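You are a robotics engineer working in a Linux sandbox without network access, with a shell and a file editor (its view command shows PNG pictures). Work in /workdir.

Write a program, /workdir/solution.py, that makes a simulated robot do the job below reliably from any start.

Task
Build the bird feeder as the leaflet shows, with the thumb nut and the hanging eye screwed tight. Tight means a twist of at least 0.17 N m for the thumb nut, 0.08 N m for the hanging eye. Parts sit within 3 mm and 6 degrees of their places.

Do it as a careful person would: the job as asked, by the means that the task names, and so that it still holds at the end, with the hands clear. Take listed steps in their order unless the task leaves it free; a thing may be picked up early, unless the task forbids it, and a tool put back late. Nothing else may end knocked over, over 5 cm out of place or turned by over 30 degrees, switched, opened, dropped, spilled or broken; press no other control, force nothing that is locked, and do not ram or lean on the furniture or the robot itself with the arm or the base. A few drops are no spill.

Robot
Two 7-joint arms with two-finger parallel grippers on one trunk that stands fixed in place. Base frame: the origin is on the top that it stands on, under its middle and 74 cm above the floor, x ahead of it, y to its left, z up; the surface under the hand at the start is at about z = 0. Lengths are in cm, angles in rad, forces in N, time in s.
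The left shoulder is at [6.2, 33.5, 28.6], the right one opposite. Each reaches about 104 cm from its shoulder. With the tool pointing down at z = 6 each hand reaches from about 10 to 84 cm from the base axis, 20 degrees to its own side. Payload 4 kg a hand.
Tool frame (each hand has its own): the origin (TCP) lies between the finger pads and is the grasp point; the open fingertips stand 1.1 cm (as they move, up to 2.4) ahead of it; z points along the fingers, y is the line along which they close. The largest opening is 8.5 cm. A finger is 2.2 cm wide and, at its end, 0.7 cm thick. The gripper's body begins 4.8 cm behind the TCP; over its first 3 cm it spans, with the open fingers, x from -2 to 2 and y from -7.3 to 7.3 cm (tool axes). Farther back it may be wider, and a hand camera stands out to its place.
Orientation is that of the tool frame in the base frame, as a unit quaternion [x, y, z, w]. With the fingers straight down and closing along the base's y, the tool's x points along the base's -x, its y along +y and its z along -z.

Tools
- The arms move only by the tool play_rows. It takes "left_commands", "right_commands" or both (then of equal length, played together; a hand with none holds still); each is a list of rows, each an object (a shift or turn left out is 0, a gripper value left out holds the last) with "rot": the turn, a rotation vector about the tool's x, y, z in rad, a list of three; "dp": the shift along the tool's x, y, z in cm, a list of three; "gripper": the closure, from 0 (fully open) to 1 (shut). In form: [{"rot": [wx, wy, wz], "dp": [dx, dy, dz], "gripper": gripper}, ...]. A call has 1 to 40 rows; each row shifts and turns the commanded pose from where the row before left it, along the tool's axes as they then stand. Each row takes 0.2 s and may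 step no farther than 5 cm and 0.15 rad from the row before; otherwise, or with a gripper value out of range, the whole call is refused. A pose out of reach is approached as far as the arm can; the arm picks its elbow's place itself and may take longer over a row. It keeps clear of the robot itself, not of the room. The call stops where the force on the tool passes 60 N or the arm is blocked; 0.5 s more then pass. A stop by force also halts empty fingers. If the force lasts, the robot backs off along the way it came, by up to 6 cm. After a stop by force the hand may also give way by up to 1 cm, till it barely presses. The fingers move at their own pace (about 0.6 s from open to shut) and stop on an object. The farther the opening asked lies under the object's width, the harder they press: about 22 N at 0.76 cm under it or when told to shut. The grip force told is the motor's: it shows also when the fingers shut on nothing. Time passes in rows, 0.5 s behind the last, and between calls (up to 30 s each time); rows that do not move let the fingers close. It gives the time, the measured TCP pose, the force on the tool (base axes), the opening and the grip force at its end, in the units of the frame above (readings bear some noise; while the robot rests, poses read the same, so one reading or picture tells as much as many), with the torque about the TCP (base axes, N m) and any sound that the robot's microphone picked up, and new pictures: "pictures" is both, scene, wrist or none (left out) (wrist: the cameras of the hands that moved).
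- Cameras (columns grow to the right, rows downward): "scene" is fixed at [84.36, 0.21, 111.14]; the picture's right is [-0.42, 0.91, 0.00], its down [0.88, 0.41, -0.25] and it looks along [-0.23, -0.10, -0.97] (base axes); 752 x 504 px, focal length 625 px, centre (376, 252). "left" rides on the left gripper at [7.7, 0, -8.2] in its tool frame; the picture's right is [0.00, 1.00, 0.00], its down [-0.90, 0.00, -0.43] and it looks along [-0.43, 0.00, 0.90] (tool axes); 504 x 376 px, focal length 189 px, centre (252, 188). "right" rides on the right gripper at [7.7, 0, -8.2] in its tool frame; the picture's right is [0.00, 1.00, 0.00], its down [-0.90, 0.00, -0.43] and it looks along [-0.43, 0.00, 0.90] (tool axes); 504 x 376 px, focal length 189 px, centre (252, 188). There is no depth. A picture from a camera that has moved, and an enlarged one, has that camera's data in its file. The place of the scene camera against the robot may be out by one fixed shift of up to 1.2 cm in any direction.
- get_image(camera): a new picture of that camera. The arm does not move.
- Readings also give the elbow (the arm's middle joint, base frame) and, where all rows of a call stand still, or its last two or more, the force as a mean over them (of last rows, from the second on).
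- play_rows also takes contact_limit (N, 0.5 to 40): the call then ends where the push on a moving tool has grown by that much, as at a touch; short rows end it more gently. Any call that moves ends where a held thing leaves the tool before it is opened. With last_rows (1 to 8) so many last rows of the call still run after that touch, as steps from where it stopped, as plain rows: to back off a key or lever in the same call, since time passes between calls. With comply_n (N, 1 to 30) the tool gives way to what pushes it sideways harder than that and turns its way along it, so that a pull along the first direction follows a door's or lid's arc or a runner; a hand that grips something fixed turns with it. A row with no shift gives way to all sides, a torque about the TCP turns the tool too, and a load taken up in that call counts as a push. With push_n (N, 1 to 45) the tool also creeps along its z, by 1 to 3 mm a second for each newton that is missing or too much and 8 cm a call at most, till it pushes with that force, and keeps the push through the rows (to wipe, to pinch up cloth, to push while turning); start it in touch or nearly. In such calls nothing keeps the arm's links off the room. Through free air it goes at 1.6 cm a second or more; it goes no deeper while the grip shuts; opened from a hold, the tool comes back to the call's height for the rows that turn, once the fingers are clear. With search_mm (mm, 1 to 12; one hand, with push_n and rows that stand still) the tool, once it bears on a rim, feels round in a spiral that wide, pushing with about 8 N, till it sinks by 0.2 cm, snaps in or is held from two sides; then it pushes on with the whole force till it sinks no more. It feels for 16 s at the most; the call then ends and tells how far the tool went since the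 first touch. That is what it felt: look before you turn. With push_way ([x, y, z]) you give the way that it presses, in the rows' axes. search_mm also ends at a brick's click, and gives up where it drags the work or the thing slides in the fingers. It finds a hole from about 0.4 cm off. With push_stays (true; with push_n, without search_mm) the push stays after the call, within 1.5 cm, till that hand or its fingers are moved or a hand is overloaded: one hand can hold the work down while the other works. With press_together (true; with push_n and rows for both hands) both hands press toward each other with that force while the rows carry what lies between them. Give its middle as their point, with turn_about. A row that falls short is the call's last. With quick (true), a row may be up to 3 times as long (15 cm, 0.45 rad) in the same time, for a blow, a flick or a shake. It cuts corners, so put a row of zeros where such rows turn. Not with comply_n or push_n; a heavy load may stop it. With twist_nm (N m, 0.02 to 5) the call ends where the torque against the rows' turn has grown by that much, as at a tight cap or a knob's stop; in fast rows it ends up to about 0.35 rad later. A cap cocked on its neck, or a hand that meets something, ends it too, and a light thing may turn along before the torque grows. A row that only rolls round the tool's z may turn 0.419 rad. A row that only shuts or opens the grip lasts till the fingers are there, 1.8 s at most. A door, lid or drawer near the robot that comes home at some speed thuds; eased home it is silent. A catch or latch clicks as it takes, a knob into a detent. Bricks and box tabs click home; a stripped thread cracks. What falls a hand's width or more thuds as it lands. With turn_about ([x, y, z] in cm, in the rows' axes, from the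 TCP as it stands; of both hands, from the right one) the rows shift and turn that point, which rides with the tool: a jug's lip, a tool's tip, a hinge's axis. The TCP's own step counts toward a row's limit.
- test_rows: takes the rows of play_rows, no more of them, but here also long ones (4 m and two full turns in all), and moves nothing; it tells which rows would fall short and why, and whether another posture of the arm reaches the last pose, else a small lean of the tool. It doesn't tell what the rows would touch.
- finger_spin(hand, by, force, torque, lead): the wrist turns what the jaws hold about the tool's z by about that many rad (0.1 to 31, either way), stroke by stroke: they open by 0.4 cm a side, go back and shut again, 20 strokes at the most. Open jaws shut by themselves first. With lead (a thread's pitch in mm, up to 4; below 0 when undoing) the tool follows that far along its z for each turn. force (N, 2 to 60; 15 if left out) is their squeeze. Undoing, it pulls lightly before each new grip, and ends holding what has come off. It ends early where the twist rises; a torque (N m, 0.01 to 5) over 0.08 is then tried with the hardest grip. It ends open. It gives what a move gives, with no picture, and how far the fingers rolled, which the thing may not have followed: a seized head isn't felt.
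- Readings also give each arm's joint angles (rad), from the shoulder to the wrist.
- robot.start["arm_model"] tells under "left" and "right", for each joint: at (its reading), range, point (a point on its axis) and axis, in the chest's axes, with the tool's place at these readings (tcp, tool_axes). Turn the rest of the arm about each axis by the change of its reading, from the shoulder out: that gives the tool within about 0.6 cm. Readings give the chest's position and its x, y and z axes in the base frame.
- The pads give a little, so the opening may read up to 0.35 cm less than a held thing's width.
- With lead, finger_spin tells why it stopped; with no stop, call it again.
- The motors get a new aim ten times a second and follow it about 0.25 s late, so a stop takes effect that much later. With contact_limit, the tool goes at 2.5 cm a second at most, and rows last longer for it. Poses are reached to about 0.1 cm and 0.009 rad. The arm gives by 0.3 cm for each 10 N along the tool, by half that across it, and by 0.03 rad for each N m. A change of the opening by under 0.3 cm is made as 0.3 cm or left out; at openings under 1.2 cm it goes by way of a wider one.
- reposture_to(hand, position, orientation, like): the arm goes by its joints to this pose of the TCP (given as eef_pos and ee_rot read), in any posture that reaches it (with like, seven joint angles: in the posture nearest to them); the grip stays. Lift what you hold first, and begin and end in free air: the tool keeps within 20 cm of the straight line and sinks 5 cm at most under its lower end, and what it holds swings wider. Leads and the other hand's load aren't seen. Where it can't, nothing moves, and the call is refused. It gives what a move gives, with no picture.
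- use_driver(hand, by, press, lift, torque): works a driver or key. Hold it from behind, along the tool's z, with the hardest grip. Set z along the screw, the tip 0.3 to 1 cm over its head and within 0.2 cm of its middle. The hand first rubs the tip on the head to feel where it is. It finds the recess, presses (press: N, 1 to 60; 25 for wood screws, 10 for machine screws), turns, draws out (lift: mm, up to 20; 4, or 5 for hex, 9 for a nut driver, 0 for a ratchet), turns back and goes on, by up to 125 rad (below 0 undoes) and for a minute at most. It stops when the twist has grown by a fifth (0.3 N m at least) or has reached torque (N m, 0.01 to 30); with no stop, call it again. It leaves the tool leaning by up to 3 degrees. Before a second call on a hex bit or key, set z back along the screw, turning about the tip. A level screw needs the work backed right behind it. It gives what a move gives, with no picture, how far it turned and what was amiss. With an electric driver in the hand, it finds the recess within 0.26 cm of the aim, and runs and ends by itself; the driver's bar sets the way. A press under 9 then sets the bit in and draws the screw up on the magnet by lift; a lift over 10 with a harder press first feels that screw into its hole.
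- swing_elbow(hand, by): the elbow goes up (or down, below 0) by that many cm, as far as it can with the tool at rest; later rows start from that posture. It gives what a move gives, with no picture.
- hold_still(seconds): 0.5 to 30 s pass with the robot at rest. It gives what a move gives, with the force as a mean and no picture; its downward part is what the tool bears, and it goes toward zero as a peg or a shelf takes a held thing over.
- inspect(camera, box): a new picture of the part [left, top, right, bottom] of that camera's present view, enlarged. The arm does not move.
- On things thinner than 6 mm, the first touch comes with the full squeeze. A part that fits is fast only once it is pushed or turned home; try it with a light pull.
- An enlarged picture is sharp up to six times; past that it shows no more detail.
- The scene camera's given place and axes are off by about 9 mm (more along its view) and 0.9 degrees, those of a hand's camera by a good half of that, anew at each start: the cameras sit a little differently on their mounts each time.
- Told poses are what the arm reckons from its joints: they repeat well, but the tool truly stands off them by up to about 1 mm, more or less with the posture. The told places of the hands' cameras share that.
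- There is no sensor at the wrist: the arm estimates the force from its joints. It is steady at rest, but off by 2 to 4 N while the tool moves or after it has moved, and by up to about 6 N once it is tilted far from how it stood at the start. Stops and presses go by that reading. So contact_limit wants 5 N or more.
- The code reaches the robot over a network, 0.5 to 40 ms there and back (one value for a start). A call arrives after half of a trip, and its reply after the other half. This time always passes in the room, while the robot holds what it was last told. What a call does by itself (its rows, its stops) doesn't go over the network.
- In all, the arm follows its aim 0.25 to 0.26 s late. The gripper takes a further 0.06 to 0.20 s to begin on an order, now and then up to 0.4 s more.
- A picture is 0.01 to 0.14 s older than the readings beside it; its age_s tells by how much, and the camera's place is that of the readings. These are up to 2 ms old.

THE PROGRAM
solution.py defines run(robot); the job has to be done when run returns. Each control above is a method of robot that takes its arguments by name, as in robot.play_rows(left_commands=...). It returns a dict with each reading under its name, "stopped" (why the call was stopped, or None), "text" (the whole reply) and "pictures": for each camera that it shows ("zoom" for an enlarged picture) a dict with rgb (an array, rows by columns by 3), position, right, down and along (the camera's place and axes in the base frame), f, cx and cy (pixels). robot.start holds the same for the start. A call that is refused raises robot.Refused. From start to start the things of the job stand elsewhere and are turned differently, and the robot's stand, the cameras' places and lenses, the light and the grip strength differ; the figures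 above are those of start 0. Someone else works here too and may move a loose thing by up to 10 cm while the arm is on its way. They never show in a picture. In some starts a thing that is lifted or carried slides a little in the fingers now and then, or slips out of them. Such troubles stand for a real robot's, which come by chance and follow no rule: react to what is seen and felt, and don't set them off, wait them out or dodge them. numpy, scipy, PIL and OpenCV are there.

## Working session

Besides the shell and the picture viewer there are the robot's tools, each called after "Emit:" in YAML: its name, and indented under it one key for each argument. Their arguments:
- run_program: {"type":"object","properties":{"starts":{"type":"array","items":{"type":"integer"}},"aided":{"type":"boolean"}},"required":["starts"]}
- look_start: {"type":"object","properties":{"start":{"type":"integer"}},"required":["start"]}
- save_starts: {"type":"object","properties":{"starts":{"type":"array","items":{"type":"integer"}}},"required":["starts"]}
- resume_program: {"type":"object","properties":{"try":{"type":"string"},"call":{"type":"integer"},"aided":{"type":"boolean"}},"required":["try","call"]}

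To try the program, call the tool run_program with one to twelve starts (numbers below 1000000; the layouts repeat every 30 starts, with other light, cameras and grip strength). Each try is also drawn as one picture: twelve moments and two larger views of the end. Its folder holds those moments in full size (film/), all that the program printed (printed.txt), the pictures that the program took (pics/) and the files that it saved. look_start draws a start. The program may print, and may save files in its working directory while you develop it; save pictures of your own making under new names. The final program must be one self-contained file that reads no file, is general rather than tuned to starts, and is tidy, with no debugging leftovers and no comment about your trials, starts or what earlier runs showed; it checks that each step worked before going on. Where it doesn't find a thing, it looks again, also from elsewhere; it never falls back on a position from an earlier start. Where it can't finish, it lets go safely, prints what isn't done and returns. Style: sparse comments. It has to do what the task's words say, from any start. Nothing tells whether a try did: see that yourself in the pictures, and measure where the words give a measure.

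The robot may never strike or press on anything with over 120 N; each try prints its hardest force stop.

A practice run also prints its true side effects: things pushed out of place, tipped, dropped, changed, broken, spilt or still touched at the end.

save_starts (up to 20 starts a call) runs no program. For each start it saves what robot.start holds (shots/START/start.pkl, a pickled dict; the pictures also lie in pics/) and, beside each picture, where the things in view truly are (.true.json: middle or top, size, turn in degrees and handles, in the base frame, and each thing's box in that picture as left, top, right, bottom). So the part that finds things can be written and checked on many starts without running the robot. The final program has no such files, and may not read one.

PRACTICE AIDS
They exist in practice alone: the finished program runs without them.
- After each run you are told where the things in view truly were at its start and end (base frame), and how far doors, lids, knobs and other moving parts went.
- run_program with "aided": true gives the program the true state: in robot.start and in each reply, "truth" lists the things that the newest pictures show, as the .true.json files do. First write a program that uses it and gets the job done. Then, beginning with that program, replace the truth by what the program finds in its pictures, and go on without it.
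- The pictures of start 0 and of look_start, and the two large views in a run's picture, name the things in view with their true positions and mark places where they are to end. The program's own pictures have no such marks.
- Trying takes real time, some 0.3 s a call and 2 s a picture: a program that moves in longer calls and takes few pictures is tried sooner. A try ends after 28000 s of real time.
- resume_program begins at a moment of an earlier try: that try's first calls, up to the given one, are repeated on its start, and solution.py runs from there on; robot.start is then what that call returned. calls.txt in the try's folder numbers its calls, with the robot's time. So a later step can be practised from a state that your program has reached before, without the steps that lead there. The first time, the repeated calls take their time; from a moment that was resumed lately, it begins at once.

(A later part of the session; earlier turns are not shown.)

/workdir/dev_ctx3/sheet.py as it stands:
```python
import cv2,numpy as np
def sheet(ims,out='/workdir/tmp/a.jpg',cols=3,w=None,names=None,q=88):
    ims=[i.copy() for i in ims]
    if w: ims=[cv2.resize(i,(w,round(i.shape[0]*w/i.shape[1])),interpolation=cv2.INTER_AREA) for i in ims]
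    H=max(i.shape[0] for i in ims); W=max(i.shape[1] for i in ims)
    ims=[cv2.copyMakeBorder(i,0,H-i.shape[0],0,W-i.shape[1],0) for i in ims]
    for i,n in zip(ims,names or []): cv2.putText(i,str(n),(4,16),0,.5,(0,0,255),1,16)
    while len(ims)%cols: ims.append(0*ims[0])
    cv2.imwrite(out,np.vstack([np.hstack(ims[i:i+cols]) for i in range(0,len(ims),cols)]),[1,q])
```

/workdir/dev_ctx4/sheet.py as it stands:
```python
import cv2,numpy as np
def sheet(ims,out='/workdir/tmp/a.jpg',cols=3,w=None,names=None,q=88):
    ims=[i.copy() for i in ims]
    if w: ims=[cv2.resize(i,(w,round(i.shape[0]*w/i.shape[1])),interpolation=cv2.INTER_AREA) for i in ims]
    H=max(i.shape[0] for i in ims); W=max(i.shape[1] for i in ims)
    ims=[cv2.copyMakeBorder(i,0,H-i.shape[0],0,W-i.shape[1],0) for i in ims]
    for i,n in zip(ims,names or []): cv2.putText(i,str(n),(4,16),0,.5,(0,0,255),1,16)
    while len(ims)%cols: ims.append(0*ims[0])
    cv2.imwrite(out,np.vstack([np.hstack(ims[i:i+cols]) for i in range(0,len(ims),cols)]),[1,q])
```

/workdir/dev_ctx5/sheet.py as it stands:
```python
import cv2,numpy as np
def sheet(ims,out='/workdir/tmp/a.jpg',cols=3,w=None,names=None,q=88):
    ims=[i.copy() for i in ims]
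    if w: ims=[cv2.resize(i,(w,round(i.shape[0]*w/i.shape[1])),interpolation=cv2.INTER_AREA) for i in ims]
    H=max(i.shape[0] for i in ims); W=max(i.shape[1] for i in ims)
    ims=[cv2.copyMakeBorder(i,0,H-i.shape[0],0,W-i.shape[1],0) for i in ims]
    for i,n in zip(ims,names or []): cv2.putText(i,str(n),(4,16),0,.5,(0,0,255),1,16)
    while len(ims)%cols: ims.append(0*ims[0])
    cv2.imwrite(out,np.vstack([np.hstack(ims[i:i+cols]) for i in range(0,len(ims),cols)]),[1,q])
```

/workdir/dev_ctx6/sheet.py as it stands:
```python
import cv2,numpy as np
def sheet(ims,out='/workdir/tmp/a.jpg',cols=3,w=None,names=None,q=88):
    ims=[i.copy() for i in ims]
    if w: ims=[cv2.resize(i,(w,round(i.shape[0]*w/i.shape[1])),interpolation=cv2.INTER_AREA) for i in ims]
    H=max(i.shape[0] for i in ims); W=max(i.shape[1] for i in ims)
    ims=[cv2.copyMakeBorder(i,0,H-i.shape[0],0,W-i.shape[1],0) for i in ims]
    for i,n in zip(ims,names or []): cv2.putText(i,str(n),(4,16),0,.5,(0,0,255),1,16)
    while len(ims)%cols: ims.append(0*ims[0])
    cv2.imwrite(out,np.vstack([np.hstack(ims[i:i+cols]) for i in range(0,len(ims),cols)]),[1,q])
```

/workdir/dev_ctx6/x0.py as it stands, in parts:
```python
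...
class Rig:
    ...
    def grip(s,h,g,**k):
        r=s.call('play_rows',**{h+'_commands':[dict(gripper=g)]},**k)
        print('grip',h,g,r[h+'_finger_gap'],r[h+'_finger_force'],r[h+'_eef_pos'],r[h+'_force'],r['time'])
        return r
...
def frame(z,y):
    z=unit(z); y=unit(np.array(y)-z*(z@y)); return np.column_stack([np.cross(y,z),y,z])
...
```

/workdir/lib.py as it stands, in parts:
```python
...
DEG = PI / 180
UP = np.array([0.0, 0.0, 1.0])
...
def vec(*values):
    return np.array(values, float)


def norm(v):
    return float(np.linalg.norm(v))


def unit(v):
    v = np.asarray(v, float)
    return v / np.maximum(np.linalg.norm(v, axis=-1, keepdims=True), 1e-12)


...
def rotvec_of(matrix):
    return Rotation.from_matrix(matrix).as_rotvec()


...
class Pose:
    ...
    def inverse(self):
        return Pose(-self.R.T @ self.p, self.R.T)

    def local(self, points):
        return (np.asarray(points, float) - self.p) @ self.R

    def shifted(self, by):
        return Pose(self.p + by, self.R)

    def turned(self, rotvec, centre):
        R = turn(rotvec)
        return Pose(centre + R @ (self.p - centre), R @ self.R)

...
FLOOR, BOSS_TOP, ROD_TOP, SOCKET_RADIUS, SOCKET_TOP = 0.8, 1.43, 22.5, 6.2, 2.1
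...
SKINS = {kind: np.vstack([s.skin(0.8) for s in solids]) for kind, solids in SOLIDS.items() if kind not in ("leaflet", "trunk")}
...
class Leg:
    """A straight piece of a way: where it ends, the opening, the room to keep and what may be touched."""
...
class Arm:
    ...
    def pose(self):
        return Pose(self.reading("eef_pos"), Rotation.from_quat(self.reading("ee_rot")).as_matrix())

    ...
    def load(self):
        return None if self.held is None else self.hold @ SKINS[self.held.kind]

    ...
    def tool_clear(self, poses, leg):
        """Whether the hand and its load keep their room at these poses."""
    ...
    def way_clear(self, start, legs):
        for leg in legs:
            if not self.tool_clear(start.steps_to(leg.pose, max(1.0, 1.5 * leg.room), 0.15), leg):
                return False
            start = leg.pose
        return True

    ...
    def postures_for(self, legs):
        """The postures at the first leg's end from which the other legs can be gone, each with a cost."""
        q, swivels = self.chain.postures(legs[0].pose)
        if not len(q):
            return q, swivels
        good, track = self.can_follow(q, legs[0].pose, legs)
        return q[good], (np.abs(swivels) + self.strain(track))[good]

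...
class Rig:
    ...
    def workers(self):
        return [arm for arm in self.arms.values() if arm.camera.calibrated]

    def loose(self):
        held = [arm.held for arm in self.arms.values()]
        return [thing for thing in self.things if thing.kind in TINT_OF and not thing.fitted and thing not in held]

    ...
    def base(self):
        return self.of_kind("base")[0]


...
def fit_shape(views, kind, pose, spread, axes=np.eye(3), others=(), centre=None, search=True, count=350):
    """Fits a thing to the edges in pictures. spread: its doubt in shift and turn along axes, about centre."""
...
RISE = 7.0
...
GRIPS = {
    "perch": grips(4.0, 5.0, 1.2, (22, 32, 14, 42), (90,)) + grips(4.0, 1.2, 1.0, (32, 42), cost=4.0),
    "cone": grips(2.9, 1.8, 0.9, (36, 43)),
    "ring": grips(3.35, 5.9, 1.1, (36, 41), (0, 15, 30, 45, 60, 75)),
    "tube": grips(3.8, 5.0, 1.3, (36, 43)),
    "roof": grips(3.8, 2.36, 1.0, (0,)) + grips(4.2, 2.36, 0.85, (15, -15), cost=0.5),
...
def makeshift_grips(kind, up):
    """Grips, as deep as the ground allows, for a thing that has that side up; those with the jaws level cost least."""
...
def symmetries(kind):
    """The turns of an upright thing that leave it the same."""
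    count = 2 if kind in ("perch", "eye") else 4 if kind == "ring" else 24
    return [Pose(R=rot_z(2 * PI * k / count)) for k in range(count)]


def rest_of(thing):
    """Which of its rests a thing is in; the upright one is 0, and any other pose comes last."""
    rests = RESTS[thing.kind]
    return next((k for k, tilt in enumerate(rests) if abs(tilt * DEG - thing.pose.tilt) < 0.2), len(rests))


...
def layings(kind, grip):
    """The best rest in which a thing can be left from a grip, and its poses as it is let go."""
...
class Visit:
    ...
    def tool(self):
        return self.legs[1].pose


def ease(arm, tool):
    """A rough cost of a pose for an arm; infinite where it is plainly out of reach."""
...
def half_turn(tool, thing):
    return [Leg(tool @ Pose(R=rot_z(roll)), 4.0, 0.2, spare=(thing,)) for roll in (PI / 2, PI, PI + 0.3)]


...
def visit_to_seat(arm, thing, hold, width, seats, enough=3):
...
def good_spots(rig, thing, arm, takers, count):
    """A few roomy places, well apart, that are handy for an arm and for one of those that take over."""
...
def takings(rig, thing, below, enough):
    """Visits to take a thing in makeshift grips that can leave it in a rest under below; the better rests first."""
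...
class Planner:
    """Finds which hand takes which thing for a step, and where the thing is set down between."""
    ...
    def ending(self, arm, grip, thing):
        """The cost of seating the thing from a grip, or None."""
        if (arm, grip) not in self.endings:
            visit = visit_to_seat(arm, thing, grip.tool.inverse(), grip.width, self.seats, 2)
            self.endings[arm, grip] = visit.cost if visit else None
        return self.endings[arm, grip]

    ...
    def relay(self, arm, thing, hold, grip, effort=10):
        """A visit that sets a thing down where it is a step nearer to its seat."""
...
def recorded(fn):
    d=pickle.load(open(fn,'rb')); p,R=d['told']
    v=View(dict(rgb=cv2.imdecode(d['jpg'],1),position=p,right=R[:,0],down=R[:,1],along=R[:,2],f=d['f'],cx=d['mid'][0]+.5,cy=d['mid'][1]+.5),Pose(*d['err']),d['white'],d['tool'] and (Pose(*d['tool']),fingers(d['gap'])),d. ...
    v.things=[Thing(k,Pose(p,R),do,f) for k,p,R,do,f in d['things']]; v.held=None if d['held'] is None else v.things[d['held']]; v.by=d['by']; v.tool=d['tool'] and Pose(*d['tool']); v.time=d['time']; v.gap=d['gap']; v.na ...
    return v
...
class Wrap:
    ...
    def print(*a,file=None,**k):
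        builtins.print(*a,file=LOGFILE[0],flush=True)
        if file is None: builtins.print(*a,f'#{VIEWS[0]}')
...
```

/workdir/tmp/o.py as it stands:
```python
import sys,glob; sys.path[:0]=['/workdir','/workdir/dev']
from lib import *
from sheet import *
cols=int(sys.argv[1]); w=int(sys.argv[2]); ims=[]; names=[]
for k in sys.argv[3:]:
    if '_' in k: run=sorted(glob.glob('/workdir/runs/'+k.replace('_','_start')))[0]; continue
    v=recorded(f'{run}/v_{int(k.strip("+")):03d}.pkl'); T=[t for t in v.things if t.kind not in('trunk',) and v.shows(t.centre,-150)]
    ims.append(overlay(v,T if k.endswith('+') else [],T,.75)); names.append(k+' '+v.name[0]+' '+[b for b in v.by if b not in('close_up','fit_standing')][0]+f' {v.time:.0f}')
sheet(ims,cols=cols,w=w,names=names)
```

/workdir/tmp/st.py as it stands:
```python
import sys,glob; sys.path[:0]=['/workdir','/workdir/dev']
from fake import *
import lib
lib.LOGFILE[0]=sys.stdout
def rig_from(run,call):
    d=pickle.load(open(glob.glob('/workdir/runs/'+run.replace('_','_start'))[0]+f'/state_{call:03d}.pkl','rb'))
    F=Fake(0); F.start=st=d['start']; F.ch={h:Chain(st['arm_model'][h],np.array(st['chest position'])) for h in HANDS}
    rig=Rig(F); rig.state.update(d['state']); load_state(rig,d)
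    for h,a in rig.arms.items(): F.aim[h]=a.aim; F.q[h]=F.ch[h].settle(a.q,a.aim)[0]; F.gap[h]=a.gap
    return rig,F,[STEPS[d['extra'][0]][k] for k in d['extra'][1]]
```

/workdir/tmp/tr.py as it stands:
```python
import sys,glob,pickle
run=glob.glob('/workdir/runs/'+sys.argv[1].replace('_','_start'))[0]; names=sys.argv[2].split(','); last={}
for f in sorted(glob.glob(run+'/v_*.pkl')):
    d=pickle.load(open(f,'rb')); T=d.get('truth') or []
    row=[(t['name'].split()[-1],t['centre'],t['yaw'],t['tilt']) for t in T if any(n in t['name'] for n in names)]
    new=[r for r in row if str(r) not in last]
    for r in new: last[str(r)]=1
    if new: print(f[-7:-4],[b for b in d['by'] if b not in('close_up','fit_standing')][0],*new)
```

```bash
cd /workdir; python3 tmp/o.py 4 380 034_22 202+ 203+ 210+ 211+ 034_25 110+ 111+ 034_21 246+ 259+; ls runs/034_start21/state* | sed 's/.*state_//; s/.pkl//' | sort -n | tr '\n' ' ' | cut -c1-260
```

```text
088 091 111 131 147 162 176 191 205 220 234 238 261 279 293 297 316 342 356 373 380 394 410 424 435 459 475 492 496 529 547 563 624 650 678 703 729 754 780 806 831 856 882 908 933 958 983 1008 1034 1060 1085 1111 1136 1161 1187 1213 1239 1264 1289 1315 1340 13
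```

View /workdir/tmp/a.jpg

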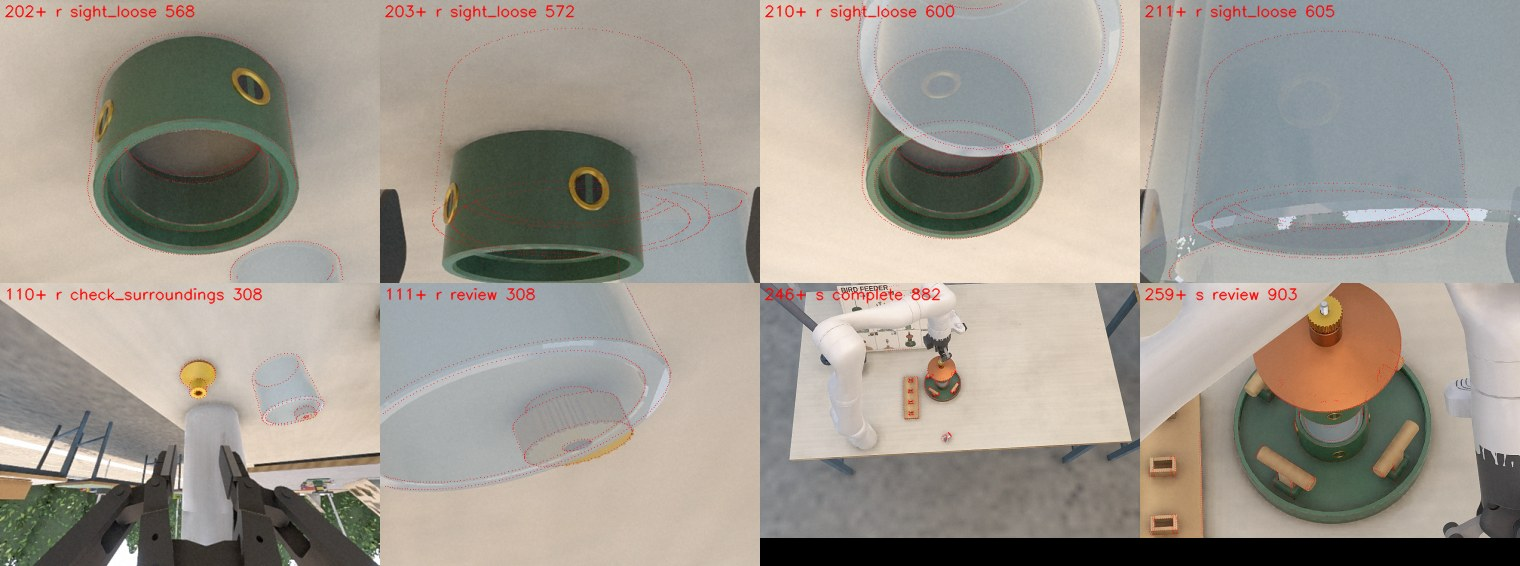

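```bash
cd /workdir; cat > tmp/f1.py <<'EOF'
import sys; sys.path.insert(0,'/workdir/tmp')
from st import *
rig,F,seats=rig_from('034_21',650); t=[t for t in rig.loose() if t.kind=='eye'][0]
print([a.name for a in rig.workers()],t.pose.p,t.pose.tilt,[(x.kind,x.pose.p.round(2),x.fitted,x.doubt) for x in rig.things if x.kind in('base','nut','roof','leaflet')])
rig.planning=True
for a in rig.workers():
  g=GRIPS['eye'][0]; hold=g.tool.inverse(); print(a.name,visit_to_seat(a,t,hold,g.width,seats) is not None)
  for s in symmetries('nut')[::4]:
    place=rig.base.pose@seats[0].pose@s; tool=place@hold.inverse()
    legs=[Leg(tool.shifted((ROD_TOP+RISE-place.p[2])*UP),g.width,1.0,hold@SKINS['eye'],(t,)),Leg(tool,g.width+1,.2,spare=(t,))]+half_turn(tool,t)
    print('  ',round(tool.yaw,1),round(ease(a,tool),1),round(ease(a,legs[0].pose),1),a.tool_clear([tool],legs[1]),[len(a.postures_for(legs[:k])[0]) for k in(1,2,3,4,5)],a.way_clear(legs[0].pose,legs))
EOF
OMP_NUM_THREADS=1 python3 tmp/f1.py; grep -n "cal \|TAKE nut\|TAKE roof\|Setback" runs/034_start21/log.txt | cut -c1-150
```

```text
['left', 'right'] [ 53.75278276 -29.19372546   1.5113345 ] 1.8919054933349504 [('base', array([ 38.68, -10.59,  -0.  ]), False, 0.0), ('leaflet', array([20.  , 17.55,  0.  ]), False, 1.002335309227938), ('nut', array([ 38.68, -10.59,  19.86]), True, 0.0), ('roof', array([ 38.68, -10.59,  15.32]), True, 0.0)]
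left True
   0.1 0.4 0.6 True [25, 25, 12, 10, 10] True
   1.2 0.5 0.7 True [25, 25, 20, 10, 10] True
   2.2 0.5 0.7 True [21, 21, 14, 8, 8] True
   -3.0 0.4 0.6 True [25, 25, 10, 6, 6] True
   -2.0 0.3 0.5 True [25, 25, 20, 6, 6] True
   -0.9 0.3 0.5 True [22, 22, 16, 7, 6] True
right True
   0.1 0.2 0.2 True [19, 19, 15, 6, 3] True
   1.2 0.1 0.1 True [19, 19, 11, 8, 4] True
   2.2 0.1 0.1 True [23, 23, 17, 8, 6] True
   -3.0 0.2 0.2 True [19, 19, 15, 8, 6] True
   -2.0 0.3 0.3 True [19, 19, 10, 6, 2] True
   -0.9 0.3 0.3 True [23, 23, 16, 6, 3] True
9:   cal right base 5 0.45 [ 0.14 -0.33  0.32] [ 38.766 -10.622  -0.   ] yaw 7.77 tilt [0. 0.] 43.1 #15
45:   cal left base 5 0.42 [ 0.4   0.1  -0.33] [ 38.879 -10.557  -0.   ] yaw 7.78 tilt [0. 0.] 100.5 #46
48:Setback: no free way to the place.
117:Setback: the cone slipped out of the fingers.
153:Setback: the ring slipped out of the fingers.
224:Setback: the tube slipped out of the fingers.
248:   TAKE roof left [ 10. -13.   3.] False 1.0 584.8 #205
255:Setback: the roof slipped out of the fingers.
262:   TAKE roof right [ 39. -11.  18.] False 1.0 648.1 #216
277:   TAKE nut right [ 68. -22.   1.] False 1.0 681.4 #231
```

```bash
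cd /workdir; cat > tmp/f1.py <<'EOF'
import sys; sys.path.insert(0,'/workdir/tmp')
from st import *
rig,F,seats=rig_from('034_21',650); t=[t for t in rig.loose() if t.kind=='eye'][0]
up=tuple(t.pose.R[2].round(2)+0.0); print(up,rest_of(t))
G=makeshift_grips('eye',up); print(len(G),[(g.width,round(g.cost,1),layings('eye',g)[0]) for g in G if layings('eye',g)[0]==0])
rig.planning=True; P=Planner(rig,seats)
for v in takings(rig,t,2,10):
    print(v.arm.name,v.grip.width,round(v.cost,1),layings('eye',v.grip)[0],v.tool.R[:,2].round(2),P.relay(v.arm,t,v.grip.tool.inverse(),v.grip) is not None)
print([(a.name,[P.ending(a,g,t) for g in GRIPS['eye']]) for a in rig.workers()],good_spots(rig,t,rig.arms['right'],rig.workers(),10))
EOF
OMP_NUM_THREADS=1 python3 tmp/f1.py
```

```text
(-0.28, 0.91, -0.32) 1
121 []
[('left', [2.5655391283577202]), ('right', [0.020274023644523916])] [array([ 54., -30.,   0.]), array([ 54., -21.,   0.]), array([ 45., -30.,   0.]), array([ 57., -12.,   0.]), array([ 63., -30.,   0.]), array([ 63., -21.,   0.]), array([63., -6.,  0.]), array([ 36., -33.,   0.]), array([ 69., -15.,   0.]), array([ 45., -21.,   0.])]
```

```bash
cd /workdir; sed -n '305,323p' runs/034_start21/log.txt | cut -c1-120; python3 - <<'EOF'
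import sys,glob; sys.path[:0]=['/workdir','/workdir/dev']
from lib import *
for r in ['034_start21','034_start16','033_start1','033_start11','032_start2','031_start4','031_start8']:
    last=None; out=[]
    for f in sorted(glob.glob(f'/workdir/runs/{r}/state_*.pkl'),key=lambda f:int(f.split('_')[-1][:-4]))[:45]:
        d=pickle.load(open(f,'rb')); u=[tuple(t[2][2].round(2)) for t in d['things'] if t[0]=='eye']
        if u!=last: out.append((f.split('_')[-1][:-4],u)); last=u
    print(r,*out[:6])
EOF
python3 tmp/o.py 4 380 034_21 250+ 251+ 263+ 264+
```

```text
   base 0.94 [-0.095 -0.007 -0.057] #244
   rod 0.28 [-0.007 -0.022  0.001] #244
   after 0.77 [-0.01 -0.02 -0.01] 0.0 t 881.6 #245
   -- call 624 t 881.6 #245
   TAKE eye right [ 40. -34.   1.] True 0.4 881.6 #247
   loose eye 0.85 [-0.06 -0.57  0.03] #250
   loose eye 0.93 [0.04 0.04 0.03] #251
   closed 2.0 0.93 [ 0.01 -0.02 -0.01] #252
   hold 0.97 [-0.01 -0.01 -0.01] [-0.  -0.  -0.1] 2.0 #253
   hold 0.98 [-0.04 -0.01 -0.02] [-0.  0. -0.] 2.0 #256
   -- call 650 t 903.1 #257
   TAKE eye right [ 54. -30.   1.] True 0.4 903.1 #259
   loose eye 0.78 [-0.04 -0.08 -0.05] #263
   loose eye 0.86 [-0.02 -0.01 -0.09] #264
   closed 2.0 0.87 [-0.02 -0.13  0.02] #265
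   hold 0.83 [-0.01  0.   -0.  ] [-0.  0.  0.] 2.0 #266
   hold 0.84 [0.02 0.01 0.01] [-0.  0.  0.] 2.0 #269
   -- call 678 t 922.6 #271
   TAKE eye right [ 54. -30.   1.] True 0.4 922.6 #272
034_start21 ('088', [(-0.28, 0.91, -0.31)]) ('111', [(-0.28, 0.91, -0.32)]) ('678', [(-0.29, 0.96, 0.02)])
034_start16 ('080', [(0.0, 0.95, -0.31)]) ('911', [(0.0, 0.0, 1.0)])
033_start1 ('082', [(0.0, 0.95, -0.31)]) ('746', [(0.01, 0.95, -0.31)]) ('758', [(0.0, 0.0, 1.0)]) ('774', []) ('803', [(0.0, -0.0, 1.0)])
033_start11 ('075', [(0.0, 0.95, -0.31)]) ('635', [(0.01, 0.96, -0.29)]) ('654', [(0.0, 0.0, 1.0)]) ('695', [(-0.01, 0.01, 1.0)])
032_start2 ('082', [(0.0, 0.95, -0.31)]) ('554', [(0.01, 0.96, -0.26)]) ('566', [(0.0, 0.0, 1.0)])
031_start4 ('076', [(-0.0, 0.95, -0.31)]) ('140', [(-0.0, 0.95, -0.3)]) ('564', [(-0.0, 0.94, -0.33)]) ('583', [(0.0, 0.95, -0.31)]) ('597', [(-0.02, 0.95, -0.31)]) ('608', [(0.0, 0.0, 1.0)])
031_start8 ('094', [(-0.0, 0.95, -0.31)]) ('622', [(-0.01, 0.95, -0.31)]) ('633', [(-0.0, 0.95, -0.31)]) ('647', [(-0.01, 0.95, -0.3)]) ('658', [(-0.0, 0.95, -0.31)]) ('672', [(-0.02, 0.95, -0.3)])
```

View /workdir/tmp/a.jpg

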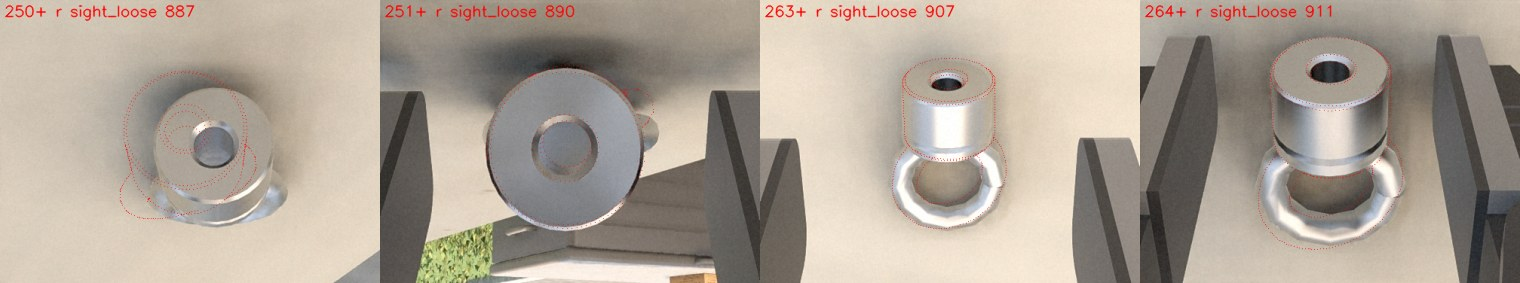

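```bash
cd /workdir; echo 6; sed -n '/FORCED mid/,/FORCED top/p' runs/034_start6/log.txt | grep -v "hop\|spots" | cut -c1-130; echo 13; sed -n '/FORCED mouth #282/,/#300/p' runs/034_start13/log.txt | grep -v "hop\|spots" | cut -c1-130 | head -22;  tail -22 runs/034_start13/log.txt | grep -v "hop\|spots" | cut -c1-130; echo 22; sed -n '/FORCED top #112/,/#139/p' runs/034_start22/log.txt | grep -v "hop\|spots" | cut -c1-130
```

```text
6
   FORCED mid #172
   heard: thud #172
Setback: the ring slipped out of the fingers.
   -- call 368 t 480.3 #172
   confirm scene ring 0.81 0.89 [56.3  6.9  0. ] 0 True #174
   TAKE ring right [56.  7.  2.] False 1.0 480.3 #174
   loose ring 0.77 [-0.05  0.15 -0.12] #177
   port -21.0 1.41 #177
   -- call 376 t 486.0 #177
   TAKE ring right [56.  7.  2.] False 1.0 486.0 #178
   loose ring 0.78 [ 0.2  -0.19 -0.12] #181
   port -0.4 1.0 #181
   loose ring 0.73 [ 0.   -0.03 -0.09] #182
   port 0.2 1.0 #182
   closed 5.68 0.76 [ 0.02 -0.05  0.07] #183
   hold 0.78 [0.01 0.04 0.06] [ 0.1  0.8 -0. ] 5.68 #184
   -- call 394 t 513.6 #184
   base 0.95 [ 0.024 -0.051  0.008] #186
   hold 0.79 [-0.04 -0.   -0.01] [ 0.   0.1 -0. ] 5.68 #187
   base 0.96 [-0.002  0.012  0.034] #188
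   lower [ 0.13 -0.04 -0.17] [ 0.2 -1.1 -0.3] #188
   lower [ 0.08  0.14 -0.09] [-0.9  2.3  0.7] #188
   hold 0.77 [ 0.04  0.   -0.06] [ 0.  -1.6 -0. ] 5.68 #189
   after 0.76 [ 0.09  0.05 -0.12] 0.4 t 549.6 #190
   -- call 415 t 549.6 #190
   TAKE tube right [30. 22.  3.] False 1.0 549.6 #191
   loose tube 0.78 [-0.1   0.07 -0.06] #194
   loose tube 0.82 [-0.07  0.06 -0.06] #195
   closed 4.96 0.75 [ 0.06  0.07 -0.07] #196
   hold 0.86 [ 0.04 -0.   -0.02] [ 0.   0.5 -0. ] 4.96 #197
   -- call 429 t 564.6 #197
   FORCED top #197
13
   FORCED mouth #282
Setback: the nut slipped out of the fingers.
   -- call 664 t 854.3 #282
   locate nut 1.53 0.39 588 [46.8 -4.8 22.1] 91 #285
   locate nut 1.52 0.38 547 [47.  -4.9 22.5] 141 #285
   locate nut 1.52 0.38 545 [46.9 -4.9 22.5] 140 #285
   locate nut 1.52 0.41 526 [47.1 -4.8 22.1] 76 #285
   locate nut 1.51 0.39 566 [46.9 -4.8 22.2] 100 #285
   locate nut 1.51 0.44 582 [46.8 -5.1 21.7] 68 #285
   locate nut 1.51 0.53 441 [47.1 -5.1 22.3] 42 #285
   locate nut 1.5 0.37 583 [46.9 -4.9 22.5] 146 #285
   gone right base 0.3 [-0.01 -0.09  0.01] #290
   confirm right nut 0.43 0.0 [ 70.3 -15.3   1.2] 90 False #292
   confirm right nut 0.43 0.0 [ 69.7 -15.9   0. ] 0 False #292
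   confirm right nut 0.41 0.0 [ 70.5 -15.6   1.2] 90 False #292
   confirm right nut 0.41 0.0 [ 70.  -16.    1.5] 180 False #292
   confirm right nut 0.39 0.0 [ 70.5 -15.8   1.2] 90 False #292
   confirm right base 0.77 0.83 [46.9 -4.9  0. ] 0 True #294
   locate nut 0.38 0.02 450 [52.5 -5.6  1.4] 165 #298
   locate nut 0.38 0.01 424 [52.5 -5.5  1.2] 125 #298
   locate nut 0.38 0.02 332 [52.7 -5.5  1.3] 49 #298
   locate nut 0.38 0.03 263 [52.5 -5.5  0.8] 22 #298
   confirm right nut 0.43 0.0 [ 69.8 -15.9   0. ] 0 False #341
   confirm right nut 0.42 0.0 [ 70.3 -15.4   1.2] 90 False #341
   confirm right nut 0.4 0.0 [ 70.5 -15.6   1.2] 90 False #341
   confirm right nut 0.38 0.0 [ 69.6 -16.6   1.2] 90 False #341
   confirm right nut 0.38 0.0 [ 68.6 -16.2   1.2] 90 False #341
   confirm right base 0.77 0.85 [46.9 -4.9  0. ] 0 True #343
   confirm right nut 0.53 0.55 [51.2 21.5  0. ] 0 True #344
   confirm right nut 0.5 0.65 [50.9 22.8  1.5] 180 True #344
   confirm right nut 0.48 0.71 [51.2 23.4  1.2] 90 True #344
   confirm right nut 0.48 0.8 [51.8 21.4  1.2] 90 True #344
   confirm right nut 0.48 0.6 [52.2 23.1  1.2] 90 True #344
   TAKE nut right [51. 21.  1.] False 1.0 1198.0 #344
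   loose nut 0.03 [-0.11 -0.13 -0.  ] #348
Setback: the nut is not where it was.
Stopped: the nut is not where it was. Not done: nut, eye
22
   FORCED top #112
Setback: the perch slipped out of the fingers.
   -- call 226 t 252.3 #112
   locate perch 1.52 0.78 421 [ 51.1 -13.7   4.7] 14 #115
   locate perch 1.45 0.36 549 [ 52.  -13.9   6.5] 56 #115
   locate perch 1.44 0.37 618 [ 51.6 -14.5   3. ] 120 #115
   locate perch 1.44 0.36 612 [ 50.3 -13.5   3. ] 120 #115
   locate perch 1.41 0.35 599 [ 51.9 -14.6   3.7] 101 #115
   locate perch 1.41 0.78 432 [ 51.1 -13.7   4.7] 17 #115
   locate perch 1.41 0.75 455 [ 51.1 -13.7   4.7] 8 #115
   locate perch 1.4 0.41 585 [ 50.8 -12.9   6.4] 51 #115
   TAKE perch right [ 51. -14.   5.] False 1.0 267.0 #116
   loose perch 0.83 [ 0.06  0.09 -0.01] #119
   loose perch 0.82 [ 0.04  0.05 -0.02] #120
   closed 4.99 0.67 [-0.02  0.01  0.  ] #121
   hold 0.67 [ 0.02 -0.01  0.02] [ 0. -0. -0.] 4.99 #122
   -- call 249 t 300.2 #122
   base 0.88 [ 0.08   0.017 -0.06 ] #124
   hold 0.62 [-0.03 -0.   -0.02] [-0.   0.1  0. ] 4.99 #125
   base 0.72 [ 0.007 -0.016 -0.039] #126
   lower [-0.02  0.08 -0.13] [1.  2.8 3.6] #126
   hold 0.6 [ 0. -0.  0.] [-0. -0.  0.] 4.99 #127
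   after 0.15 [-0.51  0.24 -0.46] 1.1 t 311.9 #128
Setback: the perch does not sit in its place.
   -- call 264 t 313.0 #128
   TAKE perch right [ 51. -13.   4.] False 1.0 313.0 #129
   loose perch 0.23 [0.26 0.46 0.04] #132
Setback: the perch is not where it was.
   -- call 271 t 316.2 #132
   locate perch 1.42 0.89 621 [ 49.8 -14.7   2.3] 97 #135
   TAKE perch right [ 50. -15.   2.] False 1.0 332.7 #136
   loose perch 0.96 [ 0.04  0.06 -0.03] #139
```

```bash
cd /workdir; python3 tmp/tr.py 034_6 ring,tube | cut -c1-160 | tail -14; python3 tmp/o.py 4 380 034_6 199+ 212+ 034_13 283+ 285+ 034_22 113 115 122+ 127+ 034_13 289+ 290+ 344 034_16 224+
```

```text
183 grasp ('ring', [56.3, 6.8, 1.6], 68.0, 0)
184 fit_held ('ring', [56.3, 6.8, 8.6], 68.0, 0)
185 line_up ('ring', [50.9, -9.9, 31.2], 152.0, 1)
187 fit_held ('ring', [51.0, -10.0, 26.7], 151.0, 1)
189 fit_held ('ring', [51.0, -9.9, 2.5], 151.0, 1)
190 seat_part ('ring', [51.0, -9.8, 2.4], 152.0, 0)
197 fit_held ('tube', [30.1, 22.3, 9.8], -86.0, 0)
198 examine ('ring', [50.9, -9.8, 2.4], 151.0, 0) ('tube', [50.8, -9.8, 6.1], -118.0, 0)
206 grasp ('tube', [50.7, -9.8, 6.1], -118.0, 0)
207 fit_held ('ring', [50.1, -9.8, 21.5], 150.0, 25) ('tube', [50.8, -9.7, 26.6], -118.0, 0)
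208 line_up ('ring', [49.7, -9.9, 26.9], 148.0, 36) ('tube', [50.9, -9.8, 32.3], -117.0, 0)
210 fit_held ('ring', [45.9, -8.2, 3.7], 161.0, 90) ('tube', [50.8, -9.6, 27.7], -117.0, 0)
212 fit_held ('ring', [45.7, -8.2, 3.7], 166.0, 90) ('tube', [50.8, -9.9, 5.8], -117.0, 0)
213 seat_part ('tube', [50.8, -9.8, 4.2], -116.0, 0)
```

View /workdir/tmp/a.jpg

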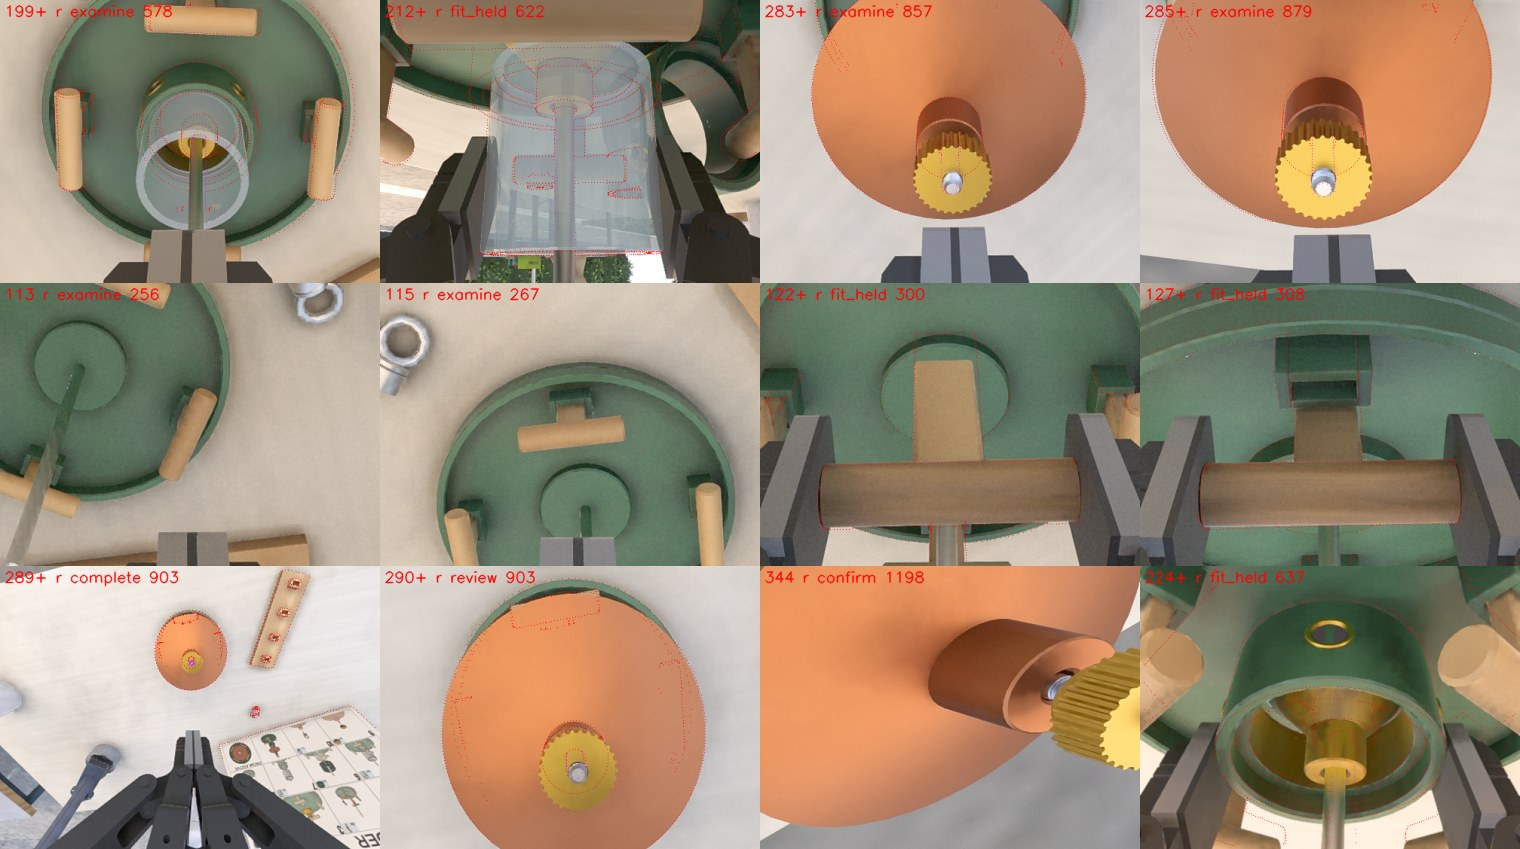

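```bash
cd /workdir; cat > tmp/f1.py <<'EOF'
import sys; sys.path[:0]=['/workdir','/workdir/dev']
from lib import *
def test(run,k,tilt=0,shift=(0,0,0)):
    v=recorded(f'/workdir/runs/{run}/v_{k:03d}.pkl'); t=v.held; others=[o for o in v.things if o is not t and norm(o.centre-t.centre)<40]
    piv=v.tool@vec(0,0,1.2); start=t.pose.turned(tilt*DEG*v.tool.R[:,1],piv).shifted(v.tool.R@shift); out=[]
    for doubt in (.1,1,2.5):
        f=fit_shape([v],t.kind,start,doubt*vec(.25,.06,.25,.015,.08,.02),v.tool.R,others,piv,doubt>.5)
        out.append(f"{f.support:.2f} n{f.count} d{(v.tool.R.T@(f.pose.p-t.pose.p)).round(2)} r{(v.tool.R.T@rotvec_of(f.pose.R@t.pose.R.T))[1]/DEG:.0f}")
    print(k,t.kind,tilt,' | '.join(out))
for k in (122,125,127): test('034_start22',k)
for k in (83,96):
  for a in (0,8,-8,15,-15): test('033_start9',k,a)
EOF
OMP_NUM_THREADS=1 python3 tmp/f1.py; grep -n "ring does not go in" -B32 runs/034_start16/log.txt | grep -v hop | cut -c1-120 | sed -n '1,14p;28,33p'; grep -n "did not shut" -B6 runs/034_start16/log.txt runs/033_start1/log.txt | cut -c1-130
```

```text
122 perch 0 0.66 n375 d[ 0.02 -0.01  0.02] r-0 | 0.82 n372 d[-0.91 -0.05  0.24] r-14 | 0.83 n374 d[-0.91 -0.05  0.24] r-14
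125 perch 0 0.61 n373 d[-0.03 -0.   -0.02] r0 | 0.66 n362 d[-0.09 -0.01  0.02] r-1 | 0.77 n363 d[-1.01 -0.05  0.24] r-14
127 perch 0 0.61 n306 d[ 0. -0.  0.] r-0 | 0.68 n299 d[0.   0.02 0.01] r-0 | 0.67 n307 d[-0.19  0.02  0.08] r-3
83 perch 0 0.94 n366 d[-0.    0.01  0.02] r-0 | 0.98 n363 d[-0.03  0.03  0.04] r-1 | 0.98 n363 d[-0.03  0.02  0.04] r-1
83 perch 8 0.87 n388 d[ 0.49  0.01 -0.21] r8 | 0.98 n363 d[-0.03  0.03  0.04] r-1 | 0.98 n363 d[-0.03  0.02  0.04] r-1
83 perch -8 0.83 n364 d[-0.49  0.    0.17] r-8 | 0.98 n363 d[-0.04  0.03  0.04] r-1 | 0.98 n363 d[-0.03  0.02  0.04] r-1
83 perch 15 0.67 n367 d[ 0.87  0.   -0.45] r15 | 0.88 n388 d[ 0.55  0.02 -0.24] r9 | 0.98 n363 d[-0.03  0.02  0.04] r-1
83 perch -15 0.86 n362 d[-0.95  0.    0.24] r-15 | 0.98 n363 d[-0.04  0.03  0.04] r-1 | 0.98 n363 d[-0.03  0.01  0.04] r-1
96 perch 0 0.87 n382 d[-0.03  0.01  0.  ] r-0 | 0.93 n368 d[-0.05  0.05  0.01] r-1 | 0.93 n365 d[-0.04  0.06  0.  ] r-1
96 perch 8 0.78 n407 d[ 0.48  0.   -0.23] r8 | 0.93 n366 d[-0.04  0.05  0.01] r-0 | 0.93 n365 d[-0.04  0.06  0.01] r-1
96 perch -8 0.77 n380 d[-0.52  0.    0.15] r-8 | 0.93 n369 d[-0.05  0.05  0.01] r-1 | 0.93 n365 d[-0.04  0.06  0.  ] r-1
96 perch 15 0.73 n384 d[ 0.88 -0.   -0.47] r15 | 0.92 n373 d[-0.04  0.05  0.01] r-0 | 0.93 n365 d[-0.04  0.06  0.01] r-1
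96 perch -15 0.77 n376 d[-0.99 -0.    0.22] r-15 | 0.93 n368 d[-0.05  0.05  0.01] r-1 | 0.93 n365 d[-0.05  0.06  0.01] r-1
271-   port 30.4 1.33 #205
272-   -- call 444 t 557.9 #205
273-   TAKE ring right [19.  9.  2.] False 1.0 557.9 #206
274-   loose ring 0.74 [ 0.07 -0.01 -0.05] #209
275-   port -1.5 1.0 #209
276-   loose ring 0.7 [-0.04 -0.12 -0.04] #210
277-   port 0.5 1.0 #210
278-   closed 5.88 0.8 [0.02 0.05 0.09] #211
279-   hold 0.76 [ 0.  0. -0.] [-0.   0.2  0. ] 5.88 #212
280-   -- call 458 t 572.5 #212
281-   base 0.94 [0.011 0.005 0.   ] #214
282-   hold 0.79 [ 0.05 -0.03 -0.09] [ 0.6 -0.  -0.8] 5.88 #215
283-   base 0.94 [ 0.008 -0.005  0.002] #216
284-   lower [ 0.12 -0.18 -0.24] [ 2.  -0.1 -1.3] #216
298-   hold 0.71 [-0.06  0.    0.  ] [-0.  -1.2  0. ] 5.88 #223
299-   lower [ 0.38 -0.02  1.52] [ 3.5 -4.4 -3.8] #223
300-   hold 0.73 [-0.16  0.01  0.05] [ 0.  -4.8  0. ] 5.88 #224
301-   lower [0.39 0.08 2.05] [ 3.5 -5.5  0.9] #224
302-   hold 0.69 [ 0.1  -0.03 -0.05] [ 0.1  2.7 -0.1] 5.88 #225
303:Setback: the ring does not go in.
runs/034_start16/log.txt-126-   hold 0.87 [-0.16  0.07 -0.03] [-0.2  1.5 -0. ] 1.16 #132
runs/034_start16/log.txt-127-   -- call 288 t 350.1 #134
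runs/034_start16/log.txt-128-   TAKE perch left [45. 21.  1.] False 1.0 350.1 #135
runs/034_start16/log.txt-129-   loose perch 0.68 [-0.11  0.07 -0.01] #138
runs/034_start16/log.txt-130-   loose perch 0.61 [-0.1   0.18 -0.02] #139
runs/034_start16/log.txt-131-   gap 0.0 #139
runs/034_start16/log.txt:132:Setback: the fingers did not shut on the perch as planned.
--
runs/033_start1/log.txt-311-   hold 0.65 [ 0.01 -0.    0.01] [ 0. -0. -0.] 2.39 #243
runs/033_start1/log.txt-312-   -- call 571 t 659.3 #245
runs/033_start1/log.txt-313-   TAKE nut right [27.  9.  1.] False 1.0 659.3 #247
runs/033_start1/log.txt-314-   loose nut 0.44 [-0.1   0.22 -0.01] #250
runs/033_start1/log.txt-315-   loose nut 0.62 [ 0.14 -0.09  0.03] #251
runs/033_start1/log.txt-316-   gap 1.48 #251
runs/033_start1/log.txt:317:Setback: the fingers did not shut on the nut as planned.
```

```bash
cd /workdir; cat > tmp/hold.py <<'EOF'
import sys,glob; sys.path[:0]=['/workdir','/workdir/dev']
from lib import *
out=[]
for run in sys.argv[2:]:
  seen={}
  for fn in sorted(glob.glob(f'/workdir/runs/{run}/v_*.pkl'))[:340]:
    d=pickle.load(open(fn,'rb'))
    if 'fit_held' not in d['by'] or 'line_up' not in d['by']+['']: continue
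    v=recorded(fn); t=v.held
    if seen.get(t.kind,0)>=2: continue
    seen[t.kind]=seen.get(t.kind,0)+1
    others=[o for o in v.things if o is not t and norm(o.centre-t.centre)<40]; piv=v.tool@vec(0,0,1.2)
    def fit(start,doubt): return fit_shape([v],t.kind,start,doubt*vec(.25,.06,.25,.015,.08,.02),v.tool.R,others,piv,doubt>.5)
    ref=fit(t.pose,.1).pose
    for a,s in ((0,(0,0,0)),(7,(0,0,0)),(-7,(0,0,0)),(14,(0,0,.3)),(0,(.4,0,.3)),(0,(-.3,0,.5)),(0,(0,0,.25))):
        start=ref.turned(a*DEG*v.tool.R[:,1],piv).shifted(v.tool.R@s)
        F=[fit(start,k) for k in (.1,1,2.5)]
        out.append(dict(run=run,k=fn[-7:-4],kind=t.kind,a=a,s=s,sup=[f.support for f in F],err=[norm((f.pose.p-ref.p)[:2]) for f in F],
            rot=[norm(rotvec_of(f.pose.R@ref.R.T))/DEG for f in F],
            along=[abs((f.pose@start.local(piv)-F[0].pose@start.local(piv))@unit(piv-v.frame.p)) for f in F],
            along0=[abs((f.pose.p-F[0].pose.p)@unit(F[0].pose.p-v.frame.p)) for f in F]))
pickle.dump(out,open(sys.argv[1],'wb'))
EOF
export OMP_NUM_THREADS=1; time (python3 tmp/hold.py tmp/h0.pkl 033_start1 034_start16 031_start4 & python3 tmp/hold.py tmp/h1.pkl 033_start11 034_start21 032_start2; wait)
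cat > tmp/hold2.py <<'EOF'
import pickle,numpy as np
D=pickle.load(open('/workdir/tmp/h0.pkl','rb'))+pickle.load(open('/workdir/tmp/h1.pkl','rb'))
def rule(gate,m,c,key):
    def f(d):
        b=0
        for i in (1,2):
            if d['sup'][b]<gate and d['sup'][i]>d['sup'][b]+m+c*min(d[key][i],.5): b=i
        return b
    return f
for name,r in dict(old=rule(.75,.08,.3,'along0'),a=rule(2,.08,.3,'along'),b=rule(2,.05,.2,'along'),c=rule(2,.03,.1,'along'),d=rule(2,0,0,'along')).items():
    print(name,end=': ')
    for k in ('perch','cone','ring','tube','roof','nut','eye'):
        z=[d['err'][r(d)] for d in D if d['kind']==k and d['a']==0 and d['s']==(0,0,0)]; p=[d['err'][r(d)] for d in D if d['kind']==k and not(d['a']==0 and d['s']==(0,0,0))]
        print(f"{k} {np.mean(z):.2f}/{max(z):.2f} {np.mean(np.array(p)>.15):.2f}",end=' | ')
    print()
EOF
python3 tmp/hold2.py
```

```text
old: perch 0.02/0.05 0.29 | cone 0.01/0.01 0.11 | ring 0.02/0.08 0.11 | tube 0.03/0.17 0.10 | roof 0.01/0.01 0.00 | nut 0.00/0.01 0.42 | eye 0.07/0.27 0.46 | 
a: perch 0.08/0.75 0.19 | cone 0.01/0.01 0.11 | ring 0.02/0.08 0.11 | tube 0.03/0.17 0.10 | roof 0.01/0.01 0.00 | nut 0.00/0.01 0.39 | eye 0.07/0.27 0.46 | 
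b: perch 0.08/0.75 0.10 | cone 0.01/0.05 0.06 | ring 0.02/0.08 0.03 | tube 0.03/0.17 0.08 | roof 0.01/0.01 0.00 | nut 0.00/0.01 0.39 | eye 0.07/0.27 0.46 | 
c: perch 0.08/0.75 0.08 | cone 0.03/0.11 0.06 | ring 0.03/0.08 0.01 | tube 0.03/0.17 0.08 | roof 0.01/0.01 0.00 | nut 0.00/0.01 0.39 | eye 0.07/0.27 0.50 | 
d: perch 0.09/0.75 0.08 | cone 0.04/0.11 0.03 | ring 0.04/0.08 0.01 | tube 0.03/0.17 0.08 | roof 0.01/0.01 0.00 | nut 0.10/0.19 0.53 | eye 0.08/0.27 0.50 | 
real	1m27.480s
user	2m36.150s
sys	0m1.961s
```

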